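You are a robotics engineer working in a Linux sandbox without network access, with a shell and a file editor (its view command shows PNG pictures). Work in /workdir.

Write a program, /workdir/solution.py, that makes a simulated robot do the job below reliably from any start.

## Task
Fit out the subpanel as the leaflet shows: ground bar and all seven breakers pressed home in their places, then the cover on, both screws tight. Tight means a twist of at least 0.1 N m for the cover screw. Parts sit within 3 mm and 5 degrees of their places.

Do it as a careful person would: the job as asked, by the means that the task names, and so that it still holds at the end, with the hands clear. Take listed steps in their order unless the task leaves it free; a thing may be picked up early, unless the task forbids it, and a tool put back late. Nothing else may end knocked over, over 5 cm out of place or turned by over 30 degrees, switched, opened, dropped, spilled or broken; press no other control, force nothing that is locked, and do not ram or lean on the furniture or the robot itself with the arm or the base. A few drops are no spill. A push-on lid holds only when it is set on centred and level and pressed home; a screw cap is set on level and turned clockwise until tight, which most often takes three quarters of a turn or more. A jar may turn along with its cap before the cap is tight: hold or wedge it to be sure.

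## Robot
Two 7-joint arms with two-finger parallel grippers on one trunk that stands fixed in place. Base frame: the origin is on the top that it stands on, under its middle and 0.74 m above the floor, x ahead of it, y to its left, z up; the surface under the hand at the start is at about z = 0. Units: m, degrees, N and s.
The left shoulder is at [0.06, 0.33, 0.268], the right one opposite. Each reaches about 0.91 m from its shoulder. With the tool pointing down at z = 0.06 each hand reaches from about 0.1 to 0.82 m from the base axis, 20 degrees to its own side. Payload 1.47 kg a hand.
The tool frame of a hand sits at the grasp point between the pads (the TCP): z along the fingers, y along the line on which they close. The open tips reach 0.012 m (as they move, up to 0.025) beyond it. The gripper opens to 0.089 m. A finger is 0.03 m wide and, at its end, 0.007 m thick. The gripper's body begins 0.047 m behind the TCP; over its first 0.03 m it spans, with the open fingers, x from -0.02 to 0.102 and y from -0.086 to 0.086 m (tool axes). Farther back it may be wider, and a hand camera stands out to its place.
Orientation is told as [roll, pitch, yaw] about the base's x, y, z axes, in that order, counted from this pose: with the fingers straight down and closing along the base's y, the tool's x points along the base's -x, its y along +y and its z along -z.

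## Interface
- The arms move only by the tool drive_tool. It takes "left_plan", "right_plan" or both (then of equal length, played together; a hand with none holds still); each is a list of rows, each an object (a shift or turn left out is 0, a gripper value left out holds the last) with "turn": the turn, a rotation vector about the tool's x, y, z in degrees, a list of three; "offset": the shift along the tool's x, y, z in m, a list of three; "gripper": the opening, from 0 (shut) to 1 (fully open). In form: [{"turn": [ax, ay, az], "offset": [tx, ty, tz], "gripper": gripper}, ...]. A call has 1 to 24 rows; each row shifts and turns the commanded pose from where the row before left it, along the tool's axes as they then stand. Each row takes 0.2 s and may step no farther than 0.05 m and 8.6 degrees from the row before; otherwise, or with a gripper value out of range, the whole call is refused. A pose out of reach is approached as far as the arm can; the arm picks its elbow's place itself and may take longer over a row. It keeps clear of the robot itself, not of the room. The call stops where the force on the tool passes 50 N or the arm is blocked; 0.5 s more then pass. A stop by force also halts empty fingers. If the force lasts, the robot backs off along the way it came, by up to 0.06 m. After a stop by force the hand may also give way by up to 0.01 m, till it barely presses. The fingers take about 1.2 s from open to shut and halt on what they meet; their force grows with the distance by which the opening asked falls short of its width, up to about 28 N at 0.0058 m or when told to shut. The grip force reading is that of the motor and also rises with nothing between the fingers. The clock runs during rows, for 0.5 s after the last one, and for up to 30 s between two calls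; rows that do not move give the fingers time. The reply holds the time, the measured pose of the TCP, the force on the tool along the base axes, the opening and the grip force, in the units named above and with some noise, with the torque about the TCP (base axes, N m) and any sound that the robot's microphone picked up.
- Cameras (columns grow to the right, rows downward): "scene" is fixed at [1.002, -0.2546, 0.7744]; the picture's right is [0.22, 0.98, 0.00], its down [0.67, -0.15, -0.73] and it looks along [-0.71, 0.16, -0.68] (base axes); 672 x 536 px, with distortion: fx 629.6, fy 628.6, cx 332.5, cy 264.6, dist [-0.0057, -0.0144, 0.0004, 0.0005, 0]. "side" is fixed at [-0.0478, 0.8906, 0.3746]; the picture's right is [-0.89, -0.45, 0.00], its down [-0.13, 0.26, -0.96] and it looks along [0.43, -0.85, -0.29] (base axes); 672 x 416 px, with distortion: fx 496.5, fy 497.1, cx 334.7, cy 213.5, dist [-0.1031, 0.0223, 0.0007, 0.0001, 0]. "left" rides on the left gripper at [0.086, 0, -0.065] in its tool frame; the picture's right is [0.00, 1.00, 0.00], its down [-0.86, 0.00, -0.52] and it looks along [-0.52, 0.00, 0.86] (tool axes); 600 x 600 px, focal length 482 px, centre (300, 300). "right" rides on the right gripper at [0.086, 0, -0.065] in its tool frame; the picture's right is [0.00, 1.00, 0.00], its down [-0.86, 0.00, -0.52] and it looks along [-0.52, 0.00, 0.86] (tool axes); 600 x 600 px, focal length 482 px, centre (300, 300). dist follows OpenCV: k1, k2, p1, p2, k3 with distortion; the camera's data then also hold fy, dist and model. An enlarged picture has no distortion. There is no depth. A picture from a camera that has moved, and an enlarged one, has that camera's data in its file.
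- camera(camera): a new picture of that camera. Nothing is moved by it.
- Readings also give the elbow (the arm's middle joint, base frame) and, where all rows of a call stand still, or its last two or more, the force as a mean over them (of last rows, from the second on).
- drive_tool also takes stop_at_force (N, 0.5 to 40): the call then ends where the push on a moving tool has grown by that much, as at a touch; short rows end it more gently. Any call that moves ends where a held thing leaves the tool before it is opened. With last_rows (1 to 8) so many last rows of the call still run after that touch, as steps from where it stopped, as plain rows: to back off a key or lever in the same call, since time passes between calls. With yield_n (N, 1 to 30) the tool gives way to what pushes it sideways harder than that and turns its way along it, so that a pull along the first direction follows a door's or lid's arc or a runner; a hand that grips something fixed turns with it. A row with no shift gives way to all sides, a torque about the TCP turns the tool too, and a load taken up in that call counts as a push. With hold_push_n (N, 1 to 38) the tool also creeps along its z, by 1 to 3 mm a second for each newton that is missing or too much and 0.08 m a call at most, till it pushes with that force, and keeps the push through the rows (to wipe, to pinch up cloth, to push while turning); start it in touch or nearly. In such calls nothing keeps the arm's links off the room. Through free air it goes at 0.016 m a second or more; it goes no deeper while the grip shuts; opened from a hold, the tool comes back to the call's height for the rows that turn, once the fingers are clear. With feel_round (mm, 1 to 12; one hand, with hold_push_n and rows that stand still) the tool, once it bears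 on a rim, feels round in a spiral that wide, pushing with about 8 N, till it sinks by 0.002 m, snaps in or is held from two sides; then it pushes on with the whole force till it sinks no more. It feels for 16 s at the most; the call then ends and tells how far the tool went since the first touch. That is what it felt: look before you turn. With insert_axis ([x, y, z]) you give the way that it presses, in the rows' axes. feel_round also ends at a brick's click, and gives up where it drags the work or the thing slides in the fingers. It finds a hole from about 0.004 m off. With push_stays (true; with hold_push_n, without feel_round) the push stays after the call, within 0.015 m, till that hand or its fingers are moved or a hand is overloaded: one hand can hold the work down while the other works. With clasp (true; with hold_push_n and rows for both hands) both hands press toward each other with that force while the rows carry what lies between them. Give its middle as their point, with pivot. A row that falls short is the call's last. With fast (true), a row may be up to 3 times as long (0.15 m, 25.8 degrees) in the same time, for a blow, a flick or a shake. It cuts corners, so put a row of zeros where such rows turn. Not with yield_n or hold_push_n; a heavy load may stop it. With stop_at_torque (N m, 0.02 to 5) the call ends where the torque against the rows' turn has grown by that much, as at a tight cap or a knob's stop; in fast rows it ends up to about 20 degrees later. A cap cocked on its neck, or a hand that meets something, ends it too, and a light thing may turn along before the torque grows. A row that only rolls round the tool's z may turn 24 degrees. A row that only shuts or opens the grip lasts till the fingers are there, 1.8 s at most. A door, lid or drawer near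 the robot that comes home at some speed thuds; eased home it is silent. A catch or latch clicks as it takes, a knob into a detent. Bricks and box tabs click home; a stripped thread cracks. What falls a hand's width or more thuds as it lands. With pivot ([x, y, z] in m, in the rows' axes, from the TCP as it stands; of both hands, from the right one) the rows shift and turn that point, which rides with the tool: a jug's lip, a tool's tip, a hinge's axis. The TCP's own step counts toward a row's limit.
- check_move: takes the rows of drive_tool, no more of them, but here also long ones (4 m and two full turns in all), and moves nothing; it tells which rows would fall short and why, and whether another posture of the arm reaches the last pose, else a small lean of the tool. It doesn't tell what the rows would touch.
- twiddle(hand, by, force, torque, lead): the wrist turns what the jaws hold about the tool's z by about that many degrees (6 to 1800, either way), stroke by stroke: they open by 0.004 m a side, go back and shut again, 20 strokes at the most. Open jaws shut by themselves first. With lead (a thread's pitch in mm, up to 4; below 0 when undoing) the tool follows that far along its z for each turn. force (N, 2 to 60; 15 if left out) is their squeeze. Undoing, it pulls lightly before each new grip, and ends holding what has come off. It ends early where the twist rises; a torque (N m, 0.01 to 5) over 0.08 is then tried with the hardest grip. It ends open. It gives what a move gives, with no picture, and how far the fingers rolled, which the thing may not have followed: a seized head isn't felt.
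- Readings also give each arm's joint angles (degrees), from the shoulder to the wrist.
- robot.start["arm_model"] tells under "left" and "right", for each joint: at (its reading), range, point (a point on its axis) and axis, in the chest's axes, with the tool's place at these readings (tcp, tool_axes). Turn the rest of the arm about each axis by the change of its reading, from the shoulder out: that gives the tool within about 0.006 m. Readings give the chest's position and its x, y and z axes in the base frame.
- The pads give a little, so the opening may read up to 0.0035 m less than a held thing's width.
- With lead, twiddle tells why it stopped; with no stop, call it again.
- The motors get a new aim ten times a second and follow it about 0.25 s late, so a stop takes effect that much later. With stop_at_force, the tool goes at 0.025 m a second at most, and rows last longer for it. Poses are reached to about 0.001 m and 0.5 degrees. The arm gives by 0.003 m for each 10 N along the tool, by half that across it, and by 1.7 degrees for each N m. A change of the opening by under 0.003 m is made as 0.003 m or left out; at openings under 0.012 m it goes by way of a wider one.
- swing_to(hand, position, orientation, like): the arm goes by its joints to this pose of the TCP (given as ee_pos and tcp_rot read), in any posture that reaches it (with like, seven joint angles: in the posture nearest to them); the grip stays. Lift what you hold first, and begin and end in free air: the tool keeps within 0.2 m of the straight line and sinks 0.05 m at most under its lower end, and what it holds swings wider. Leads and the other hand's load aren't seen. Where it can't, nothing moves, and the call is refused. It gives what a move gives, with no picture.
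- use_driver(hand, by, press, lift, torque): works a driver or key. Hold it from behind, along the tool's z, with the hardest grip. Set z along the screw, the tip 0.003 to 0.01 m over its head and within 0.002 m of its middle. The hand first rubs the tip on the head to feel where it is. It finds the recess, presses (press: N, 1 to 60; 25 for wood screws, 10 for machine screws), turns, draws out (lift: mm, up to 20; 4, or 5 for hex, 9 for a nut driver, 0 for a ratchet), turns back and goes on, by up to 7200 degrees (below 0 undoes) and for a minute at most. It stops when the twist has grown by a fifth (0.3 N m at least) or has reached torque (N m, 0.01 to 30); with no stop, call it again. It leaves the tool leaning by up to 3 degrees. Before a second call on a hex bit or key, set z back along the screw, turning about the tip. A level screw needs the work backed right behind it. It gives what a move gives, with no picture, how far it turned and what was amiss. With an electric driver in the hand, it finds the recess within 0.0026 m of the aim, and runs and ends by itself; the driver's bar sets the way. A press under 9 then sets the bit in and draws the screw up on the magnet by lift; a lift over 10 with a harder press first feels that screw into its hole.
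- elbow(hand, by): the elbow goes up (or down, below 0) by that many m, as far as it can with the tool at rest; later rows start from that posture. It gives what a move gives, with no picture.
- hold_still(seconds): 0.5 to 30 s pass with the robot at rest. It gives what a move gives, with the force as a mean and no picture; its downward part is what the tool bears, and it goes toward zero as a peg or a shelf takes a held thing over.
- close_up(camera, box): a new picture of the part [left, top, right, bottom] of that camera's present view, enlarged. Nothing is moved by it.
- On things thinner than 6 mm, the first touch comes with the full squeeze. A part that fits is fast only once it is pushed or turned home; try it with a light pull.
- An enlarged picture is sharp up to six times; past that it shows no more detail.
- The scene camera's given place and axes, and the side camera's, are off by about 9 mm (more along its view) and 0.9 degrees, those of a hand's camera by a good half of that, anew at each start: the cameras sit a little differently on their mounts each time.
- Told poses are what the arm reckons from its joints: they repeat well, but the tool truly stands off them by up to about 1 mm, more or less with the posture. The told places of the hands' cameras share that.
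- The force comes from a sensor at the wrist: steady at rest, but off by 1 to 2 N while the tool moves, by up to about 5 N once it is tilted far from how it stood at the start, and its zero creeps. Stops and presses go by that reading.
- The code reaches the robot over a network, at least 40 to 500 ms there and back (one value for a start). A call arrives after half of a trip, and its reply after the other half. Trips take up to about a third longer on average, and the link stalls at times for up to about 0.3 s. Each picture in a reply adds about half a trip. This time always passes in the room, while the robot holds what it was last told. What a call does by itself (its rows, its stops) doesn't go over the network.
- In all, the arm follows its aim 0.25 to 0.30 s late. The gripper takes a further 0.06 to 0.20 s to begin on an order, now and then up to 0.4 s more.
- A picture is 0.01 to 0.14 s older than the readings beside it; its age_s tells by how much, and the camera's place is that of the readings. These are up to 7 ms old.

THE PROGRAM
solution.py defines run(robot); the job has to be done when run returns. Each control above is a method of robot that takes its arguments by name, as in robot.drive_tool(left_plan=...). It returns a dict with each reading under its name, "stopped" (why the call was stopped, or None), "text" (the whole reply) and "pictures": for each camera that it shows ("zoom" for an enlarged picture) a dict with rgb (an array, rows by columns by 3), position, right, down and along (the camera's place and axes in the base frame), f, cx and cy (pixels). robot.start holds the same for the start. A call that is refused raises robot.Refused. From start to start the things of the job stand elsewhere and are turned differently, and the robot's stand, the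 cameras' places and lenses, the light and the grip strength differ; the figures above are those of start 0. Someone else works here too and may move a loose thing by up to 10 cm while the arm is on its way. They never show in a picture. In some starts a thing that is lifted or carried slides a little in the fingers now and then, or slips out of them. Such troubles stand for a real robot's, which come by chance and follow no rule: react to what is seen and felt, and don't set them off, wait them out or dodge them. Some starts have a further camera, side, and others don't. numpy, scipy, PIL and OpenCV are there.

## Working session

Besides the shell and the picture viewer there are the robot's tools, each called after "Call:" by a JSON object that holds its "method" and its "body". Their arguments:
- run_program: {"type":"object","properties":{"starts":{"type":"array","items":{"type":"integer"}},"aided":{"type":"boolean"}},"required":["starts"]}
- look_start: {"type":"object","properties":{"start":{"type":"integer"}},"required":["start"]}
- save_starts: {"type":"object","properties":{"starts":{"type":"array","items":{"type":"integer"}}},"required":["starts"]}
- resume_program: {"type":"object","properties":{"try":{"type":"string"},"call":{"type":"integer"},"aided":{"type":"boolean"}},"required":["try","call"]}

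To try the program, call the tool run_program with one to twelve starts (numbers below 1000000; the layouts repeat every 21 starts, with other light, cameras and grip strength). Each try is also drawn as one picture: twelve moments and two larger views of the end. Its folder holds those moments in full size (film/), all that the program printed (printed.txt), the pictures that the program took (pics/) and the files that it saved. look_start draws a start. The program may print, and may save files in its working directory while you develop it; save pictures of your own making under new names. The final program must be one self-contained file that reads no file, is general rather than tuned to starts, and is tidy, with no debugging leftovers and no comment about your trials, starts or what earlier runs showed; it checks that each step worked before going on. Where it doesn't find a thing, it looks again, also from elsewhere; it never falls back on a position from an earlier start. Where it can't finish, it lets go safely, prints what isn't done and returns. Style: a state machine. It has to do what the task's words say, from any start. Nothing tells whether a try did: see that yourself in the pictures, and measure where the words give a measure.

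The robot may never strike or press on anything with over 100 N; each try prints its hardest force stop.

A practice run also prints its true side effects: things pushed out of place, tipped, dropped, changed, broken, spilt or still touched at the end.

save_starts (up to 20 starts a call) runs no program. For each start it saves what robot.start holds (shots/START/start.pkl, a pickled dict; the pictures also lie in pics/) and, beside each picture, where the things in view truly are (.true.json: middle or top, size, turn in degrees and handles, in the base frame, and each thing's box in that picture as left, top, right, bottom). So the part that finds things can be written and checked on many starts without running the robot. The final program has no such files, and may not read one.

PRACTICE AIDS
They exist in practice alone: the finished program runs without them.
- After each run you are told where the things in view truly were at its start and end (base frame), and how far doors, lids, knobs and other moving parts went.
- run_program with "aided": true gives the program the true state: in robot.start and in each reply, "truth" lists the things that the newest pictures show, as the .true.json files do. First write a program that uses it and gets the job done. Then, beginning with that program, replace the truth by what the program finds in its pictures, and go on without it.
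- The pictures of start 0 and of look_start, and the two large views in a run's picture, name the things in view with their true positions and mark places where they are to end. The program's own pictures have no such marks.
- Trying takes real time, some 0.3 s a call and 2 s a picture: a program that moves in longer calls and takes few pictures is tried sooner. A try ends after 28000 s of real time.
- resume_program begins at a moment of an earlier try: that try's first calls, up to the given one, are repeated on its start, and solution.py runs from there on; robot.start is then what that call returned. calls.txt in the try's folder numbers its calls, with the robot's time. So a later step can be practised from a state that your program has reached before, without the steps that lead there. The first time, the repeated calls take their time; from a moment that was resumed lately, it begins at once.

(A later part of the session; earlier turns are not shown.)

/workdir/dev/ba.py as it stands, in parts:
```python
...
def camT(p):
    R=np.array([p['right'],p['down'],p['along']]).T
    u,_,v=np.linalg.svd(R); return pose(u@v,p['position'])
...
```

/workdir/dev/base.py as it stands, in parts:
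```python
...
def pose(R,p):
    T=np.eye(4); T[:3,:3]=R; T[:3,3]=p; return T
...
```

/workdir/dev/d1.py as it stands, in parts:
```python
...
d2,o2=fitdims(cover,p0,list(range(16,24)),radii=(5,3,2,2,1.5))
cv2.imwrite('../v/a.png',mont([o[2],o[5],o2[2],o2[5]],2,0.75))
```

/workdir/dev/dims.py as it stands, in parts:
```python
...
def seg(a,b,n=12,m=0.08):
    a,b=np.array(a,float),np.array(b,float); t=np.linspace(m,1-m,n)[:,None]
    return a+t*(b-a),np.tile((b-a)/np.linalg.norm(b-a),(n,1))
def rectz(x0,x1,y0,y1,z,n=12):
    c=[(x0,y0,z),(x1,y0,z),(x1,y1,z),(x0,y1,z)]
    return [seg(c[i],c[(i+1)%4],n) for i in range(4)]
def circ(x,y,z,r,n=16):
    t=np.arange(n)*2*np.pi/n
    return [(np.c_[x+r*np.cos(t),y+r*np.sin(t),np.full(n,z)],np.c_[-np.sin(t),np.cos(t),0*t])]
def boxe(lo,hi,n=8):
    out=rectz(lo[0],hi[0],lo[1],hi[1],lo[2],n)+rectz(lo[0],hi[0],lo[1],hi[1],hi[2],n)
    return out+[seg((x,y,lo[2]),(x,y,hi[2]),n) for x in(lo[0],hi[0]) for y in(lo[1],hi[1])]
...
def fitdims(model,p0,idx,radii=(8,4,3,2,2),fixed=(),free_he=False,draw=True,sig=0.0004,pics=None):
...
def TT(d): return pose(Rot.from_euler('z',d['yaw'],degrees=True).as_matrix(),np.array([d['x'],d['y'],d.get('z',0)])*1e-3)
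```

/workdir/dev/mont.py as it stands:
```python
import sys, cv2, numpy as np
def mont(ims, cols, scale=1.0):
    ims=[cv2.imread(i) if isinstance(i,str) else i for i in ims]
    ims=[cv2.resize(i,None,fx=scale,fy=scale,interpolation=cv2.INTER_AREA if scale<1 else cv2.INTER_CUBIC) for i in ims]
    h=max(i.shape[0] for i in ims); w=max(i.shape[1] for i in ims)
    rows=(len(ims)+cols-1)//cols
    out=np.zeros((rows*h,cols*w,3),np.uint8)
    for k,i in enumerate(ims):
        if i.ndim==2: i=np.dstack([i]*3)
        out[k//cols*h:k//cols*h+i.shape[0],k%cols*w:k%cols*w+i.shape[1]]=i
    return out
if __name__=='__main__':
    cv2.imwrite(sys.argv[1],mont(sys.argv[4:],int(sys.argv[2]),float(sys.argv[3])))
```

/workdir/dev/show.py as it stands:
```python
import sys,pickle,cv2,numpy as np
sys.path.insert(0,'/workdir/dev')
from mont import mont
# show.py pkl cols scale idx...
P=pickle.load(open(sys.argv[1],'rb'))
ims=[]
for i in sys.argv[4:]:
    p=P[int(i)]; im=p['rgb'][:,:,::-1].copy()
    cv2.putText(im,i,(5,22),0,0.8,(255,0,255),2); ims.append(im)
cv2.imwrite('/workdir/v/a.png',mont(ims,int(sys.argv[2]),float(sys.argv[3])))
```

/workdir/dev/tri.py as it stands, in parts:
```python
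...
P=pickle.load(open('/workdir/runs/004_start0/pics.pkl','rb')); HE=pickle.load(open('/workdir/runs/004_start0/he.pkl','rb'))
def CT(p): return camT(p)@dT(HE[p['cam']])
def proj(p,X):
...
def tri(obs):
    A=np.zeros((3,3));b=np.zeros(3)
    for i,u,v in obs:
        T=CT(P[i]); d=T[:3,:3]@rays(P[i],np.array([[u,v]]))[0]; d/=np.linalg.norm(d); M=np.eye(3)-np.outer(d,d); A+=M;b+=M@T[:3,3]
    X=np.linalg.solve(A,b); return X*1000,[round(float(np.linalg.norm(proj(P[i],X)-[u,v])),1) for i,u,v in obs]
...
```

View /workdir/v/a.png

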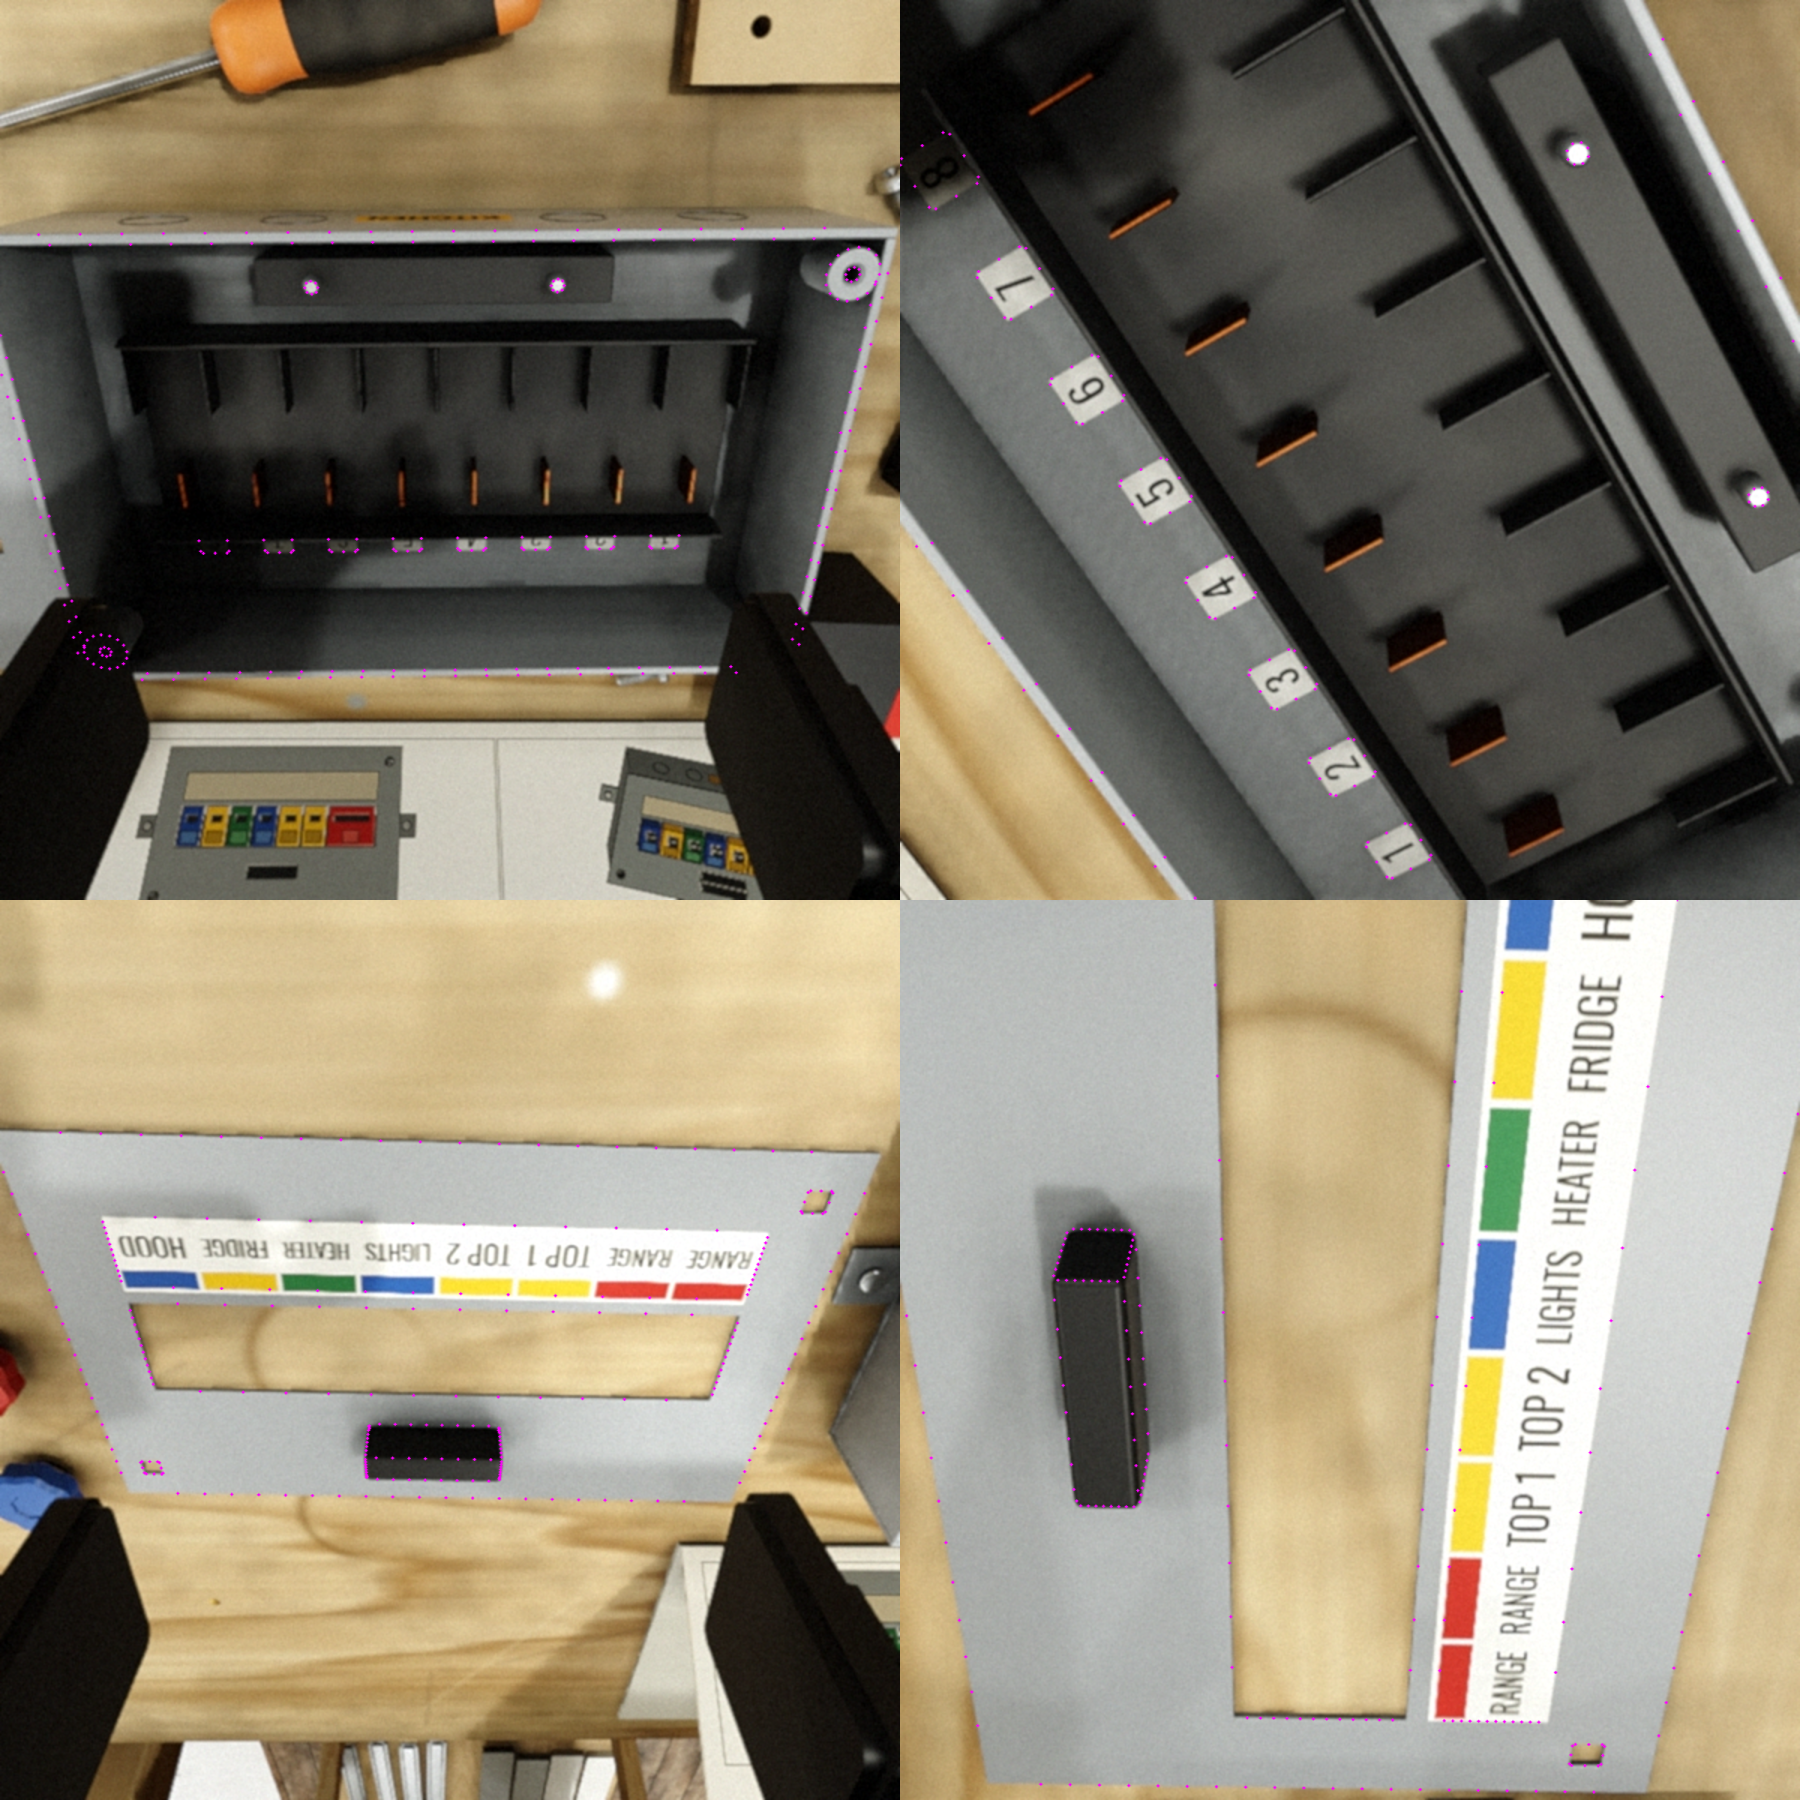

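```bash
cd /workdir/dev; cat > d2.py <<'E'
from dims import *
import dims,tri
from mont import mont
def panel(d):
    g={k:v*1e-3 for k,v in d.items()}; a,b,h,w=g['a'],g['b'],g['h'],g['w']
    S=rectz(-a,a,-b,b,h,20)+rectz(-a+w,a-w,-b+w,b-w,h,20)
    for s in(1,-1): S+=circ(-s*g['bx'],s*g['by'],g['bz'],g['br'])+circ(-s*g['bx'],s*g['by'],g['bz'],g['hr'],8)+circ(g['px'],s*g['py'],g['pz'],g['pr'],8)
    for i in range(8):
        y=(3.5-i)*g['pitch']; S+=rectz(g['nx']-g['na'],g['nx']+g['na'],y-g['nb'],y+g['nb'],g['nz'],3)
    B=[((-a,-b,0),(-a+w,b,h)),((a-w,-b,0),(a,b,h)),((-a,-b,0),(a,-b+w,h)),((-a,b-w,0),(a,b,h)),((0.035,-.113,0),(0.042,.113,0.02))]
    # cover
    Tc=np.linalg.inv(TT(d))@TT(dict(x=d['cx'],y=d['cy'],yaw=d['cyaw'])); C=rectz(-.086,.086,-.139,.139,g['ch'],20)+rectz(-g['wa'],g['wa'],-g['wb'],g['wb'],g['ch'],12)
    S+=[(p@Tc[:3,:3].T+Tc[:3,3],t@Tc[:3,:3].T) for p,t in C]
    return S,B,TT(d)
p0=dict(x=345,y=-59,yaw=0,a=82,b=135,h=58,w=3,bx=68.5,by=124.5,bz=58,br=8,hr=2.2,px=-62,py=40,pz=38,pr=2.1,pitch=28,nx=53.7,na=6.3,nb=6.2,nz=3,cx=380.3,cy=-360.3,cyaw=-1.9,ch=2,wa=21.7,wb=112.4)
for mode in(0,1):
    if mode:
        for p in P:
            if p['cam'] in('left','right'):
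                h=p['cam']; p['position']=np.array(p['state'][h+'_ee_pos'])+camT(p)[:3,:3]@MOUNT[:3,:3].T@MOUNT[:3,3]
        HE['right'][:3]+=[0,-.001,0]; p0['y']-=1.2; p0['cy']-=1.2
    d,o=fitdims(panel,p0,list(range(2,28)),radii=(3,2,1.5,1.5),free_he=True,fixed=['pitch'],sig=0.001)
print(HE)
E
time python3 d2.py
```

```text
n 3914 res [0.23 0.5 ]
{'x': 345.13, 'y': -58.47, 'yaw': 0.06, 'a': 81.97, 'b': 134.95, 'h': 57.64, 'w': 2.95, 'bx': 68.55, 'by': 124.53, 'bz': 57.63, 'br': 7.87, 'hr': 2.09, 'px': -62.07, 'py': 40.0, 'pz': 38.04, 'pr': 2.1, 'nx': 53.66, 'na': 6.38, 'nb': 6.14, 'nz': 3.41, 'cx': 380.39, 'cy': -360.62, 'cyaw': -1.91, 'ch': 1.58, 'wa': 21.7, 'wb': 112.45}
he [-0.44 -0.08 -0.73 -0.84  1.31  0.77]
[0.24 0.29 0.22 0.16 0.06 0.16]
n 3910 res [0.22 0.5 ]
{'x': 344.62, 'y': -59.63, 'yaw': 0.02, 'a': 81.96, 'b': 134.93, 'h': 57.81, 'w': 2.94, 'bx': 68.56, 'by': 124.5, 'bz': 57.87, 'br': 7.86, 'hr': 2.08, 'px': -62.07, 'py': 39.98, 'pz': 38.27, 'pr': 2.1, 'nx': 53.66, 'na': 6.35, 'nb': 6.15, 'nz': 3.6, 'cx': 379.79, 'cy': -361.81, 'cyaw': -1.94, 'ch': 1.78, 'wa': 21.7, 'wb': 112.44}
he [-0.36  0.61 -0.5  -0.69  1.28  1.39]
[0.24 0.2  0.16 0.16 0.07 0.15]
{'right': array([ 0.  ,  0.  , -0.  ,  0.01,  0.  ,  0.01]), 'left': array([ 0.  , -0.  ,  0.  , -0.  ,  0.01,  0.  ])}
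real	0m34.778s
user	0m49.132s
sys	0m0.481s
```

```bash
cd /workdir/dev; python3 - <<'E'
import re
s=open('tri.py').read()
s=s.replace("def CT(p)","""for p in P:
    if p['cam'] in('left','right'):
        h=p['cam']; p['position']=np.array(p['state'][h+'_ee_pos'])+camT(p)[:3,:3]@MOUNT[:3,:3].T@MOUNT[:3,3]
HE['right']=HE['right']+np.array([-.36,.61-1,-.5,-.69,1.28,1.39])*1e-3
def CT(p)""",1)
open('tri.py','w').write(s)
E
cat > d3.py <<'E'
from dims import *
from mont import mont
def put(T,S,B): return [(p@T[:3,:3].T+T[:3,3],t@T[:3,:3].T) for p,t in S]
def brk(d,side=0):
    g={k:v*1e-3 for k,v in d.items()}
    B=[((-g['l'],-g['w'],0),(g['l'],g['w'],g['h'])),((-g['cl'],-g['cw'],g['h']),(g['cl'],g['cw'],g['ch'])),((g['t0'],-g['tw'],g['ch']),(g['t1'],g['tw'],g['th']))]
    S=sum([boxe(*b,n=n) for b,n in zip(B,(14,10,4))],[])+circ(g['dx'],0,g['h'],g['dr'],8)
    T=TT(d)
    if side: T=T@pose(Rot.from_euler('x',90*side,degrees=True).as_matrix(),[0,0,g['w']])
    return S,B,T
p0=dict(l=37,w=12.5,h=47,cl=20,cw=11.5,ch=61,t0=-12,t1=-5,tw=6,th=70,dx=-29,dr=1.7)
d,o1=fitdims(brk,dict(x=221,y=288,yaw=16,**p0),list(range(32,38)),radii=(6,4,3,2,1.5),fixed=['l'],free_he=True)
d,o2=fitdims(lambda d:brk(d,1),dict(x=381,y=167.5,yaw=-94+0,**p0),list(range(38,44)),radii=(8,6,4,3,2,1.5),fixed=['l'],free_he=True) if 0 else (0,[])
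def inner(d):
    g={k:v*1e-3 for k,v in d.items()}; S=[]
    for i in range(8):
        y=(3.5-i)*.028; S+=rectz(g['s0'],g['s1'],y-g['sw'],y+g['sw'],g['sz'],3)
    hb=((g['h0'],-g['hb'],0),(g['h1'],g['hb'],g['hz'])); S+=rectz(g['h0'],g['h1'],-g['hb'],g['hb'],g['hz'])
    S+=[seg((g['f1'],-.11,g['fz']),(g['f1'],.11,g['fz']),30),seg((g['n0'],-.11,g['nz']),(g['n0'],.11,g['nz']),30)]
    a,b,h,w=.082,.135,.058,.003
    B=[((-a,-b,0),(-a+w,b,h)),((a-w,-b,0),(a,b,h)),((-a,-b,0),(a,-b+w,h)),((-a,b-w,0),(a,b,h))]
    return S,B,TT(d)
d,o3=fitdims(inner,dict(x=344.6,y=-59.6,yaw=0,s0=11,s1=25,sw=1,sz=23,h0=-70,h1=-54,hb=58,hz=28,f1=41,fz=22,n0=-41,nz=26),list(range(2,16)),radii=(4,3,2,1.5),fixed=['x','y','yaw'])
g=lambda im:(255*(im/255.)**0.55).astype(np.uint8)
cv2.imwrite('../v/a.png',mont([o1[1],o1[3],o1[5],g(o3[1]),g(o3[5]),g(o3[11])],3,0.55))
E
time python3 d3.py
```

```text
n 1198 res [0.23 0.79]
{'x': 220.65, 'y': 287.63, 'yaw': 16.11, 'w': 12.27, 'h': 44.96, 'cl': 20.01, 'cw': 12.28, 'ch': 59.73, 't0': -11.74, 't1': -4.32, 'tw': 6.02, 'th': 69.61, 'dx': -29.11, 'dr': 1.67}
he [ 0.44  0.57 -0.41  3.42 -4.1  -0.12]
[0.07 0.07 0.03 0.06 0.08 0.13]
n 2651 res [0.26 0.9 ]
{'s0': 10.89, 's1': 24.83, 'sw': -0.0, 'sz': 24.76, 'h0': -69.98, 'h1': -54.14, 'hb': 59.57, 'hz': 30.33, 'f1': 39.77, 'fz': 26.01, 'n0': -39.98, 'nz': 25.5}
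real	0m9.146s
user	0m17.009s
sys	0m0.216s
```

View /workdir/v/a.png

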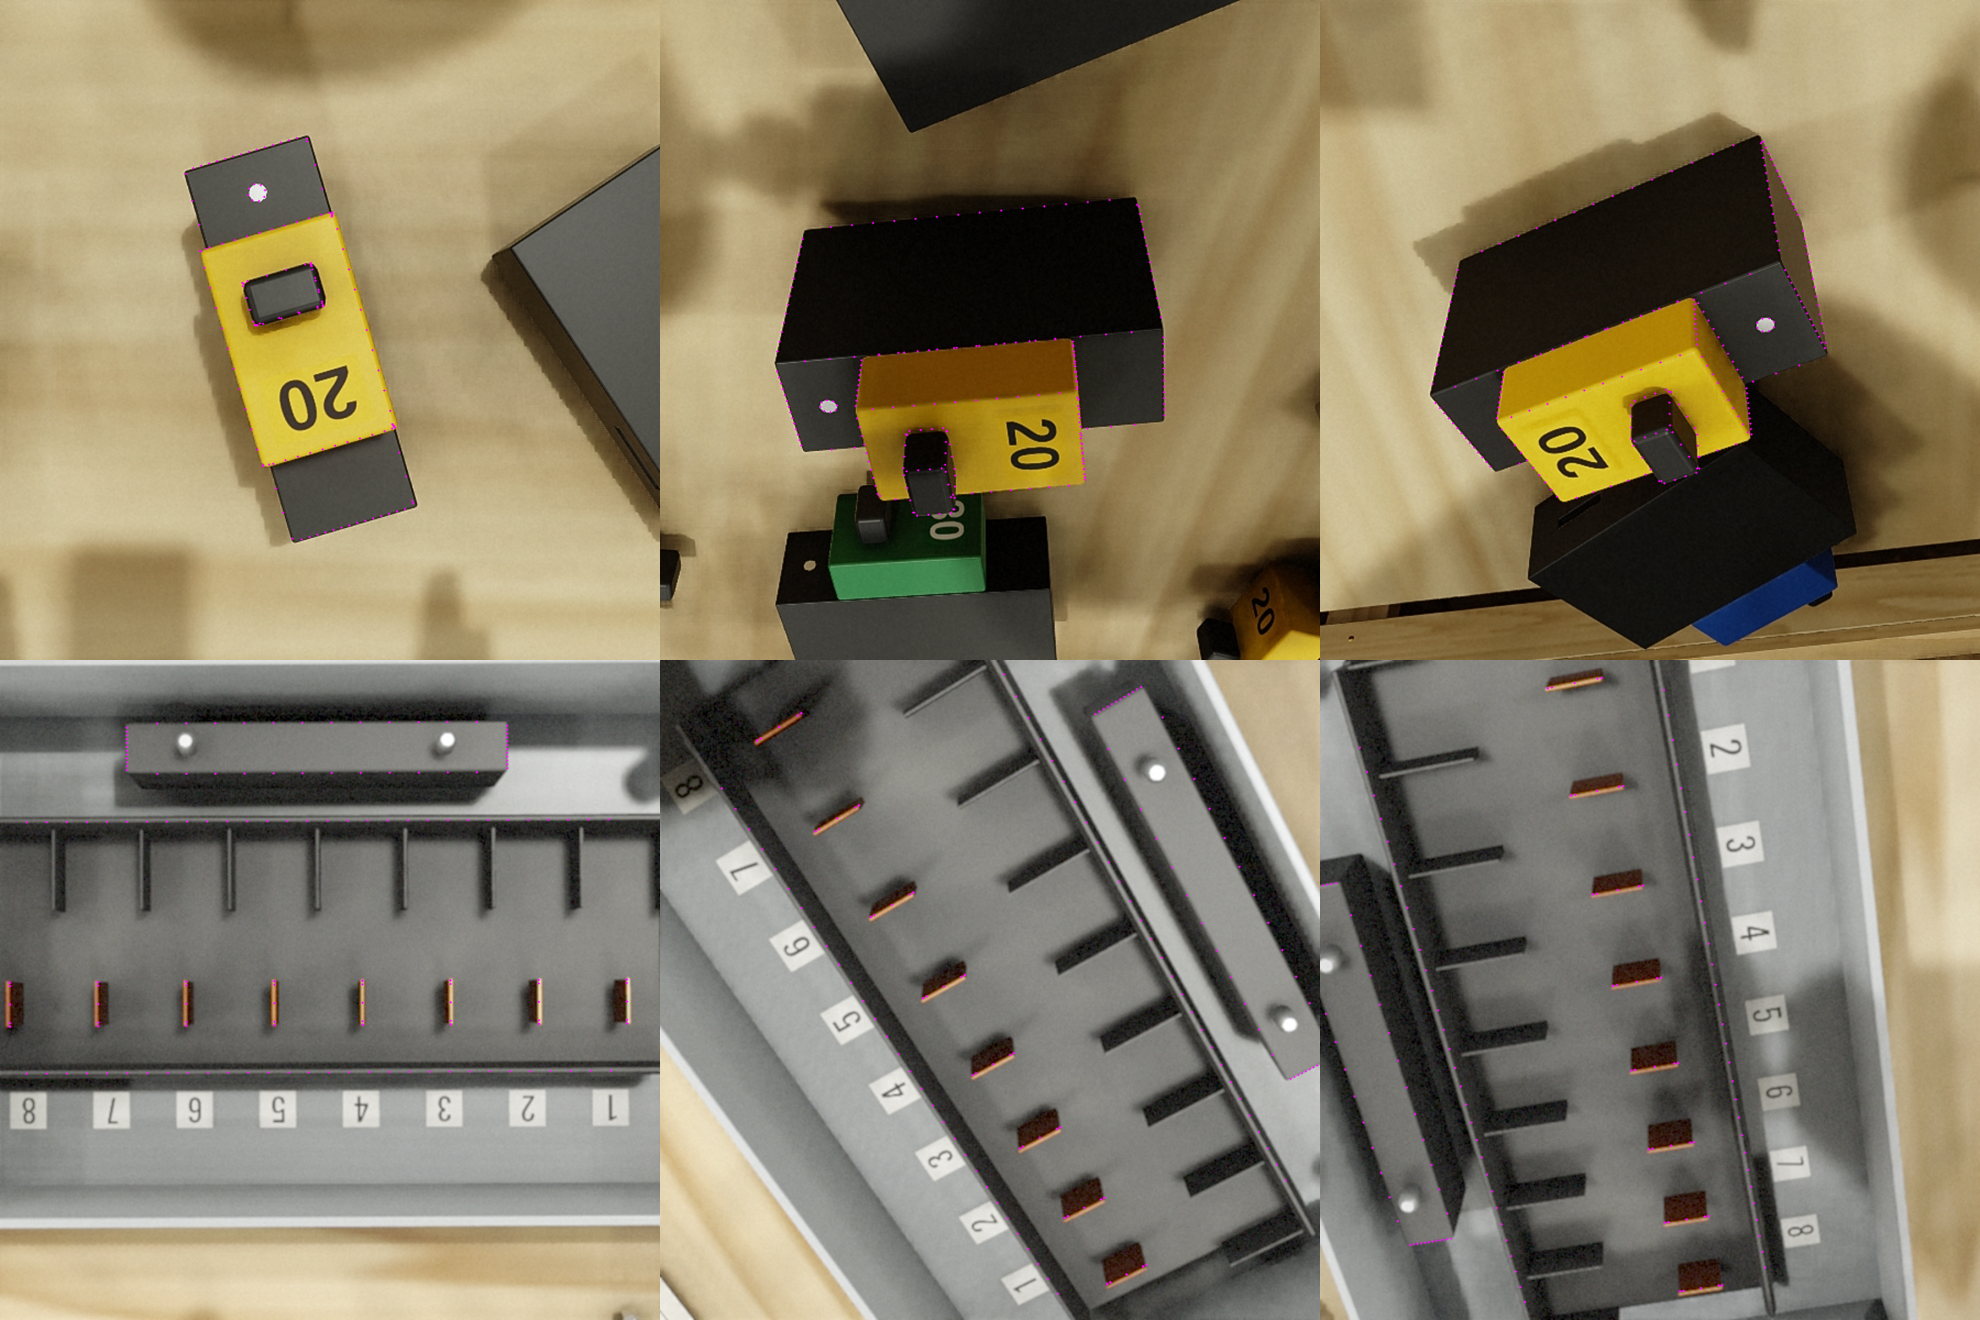

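```bash
cd /workdir
python3 dev/mont.py v/a.png 7 0.47 $(for s in $(seq 1 20) 42; do echo shots/$s/pics/000_left.png; done) $(for s in 3 7 10 11 12 13 14; do echo shots/$s/pics/000_right.png; done)
```

```text
(no output)
```

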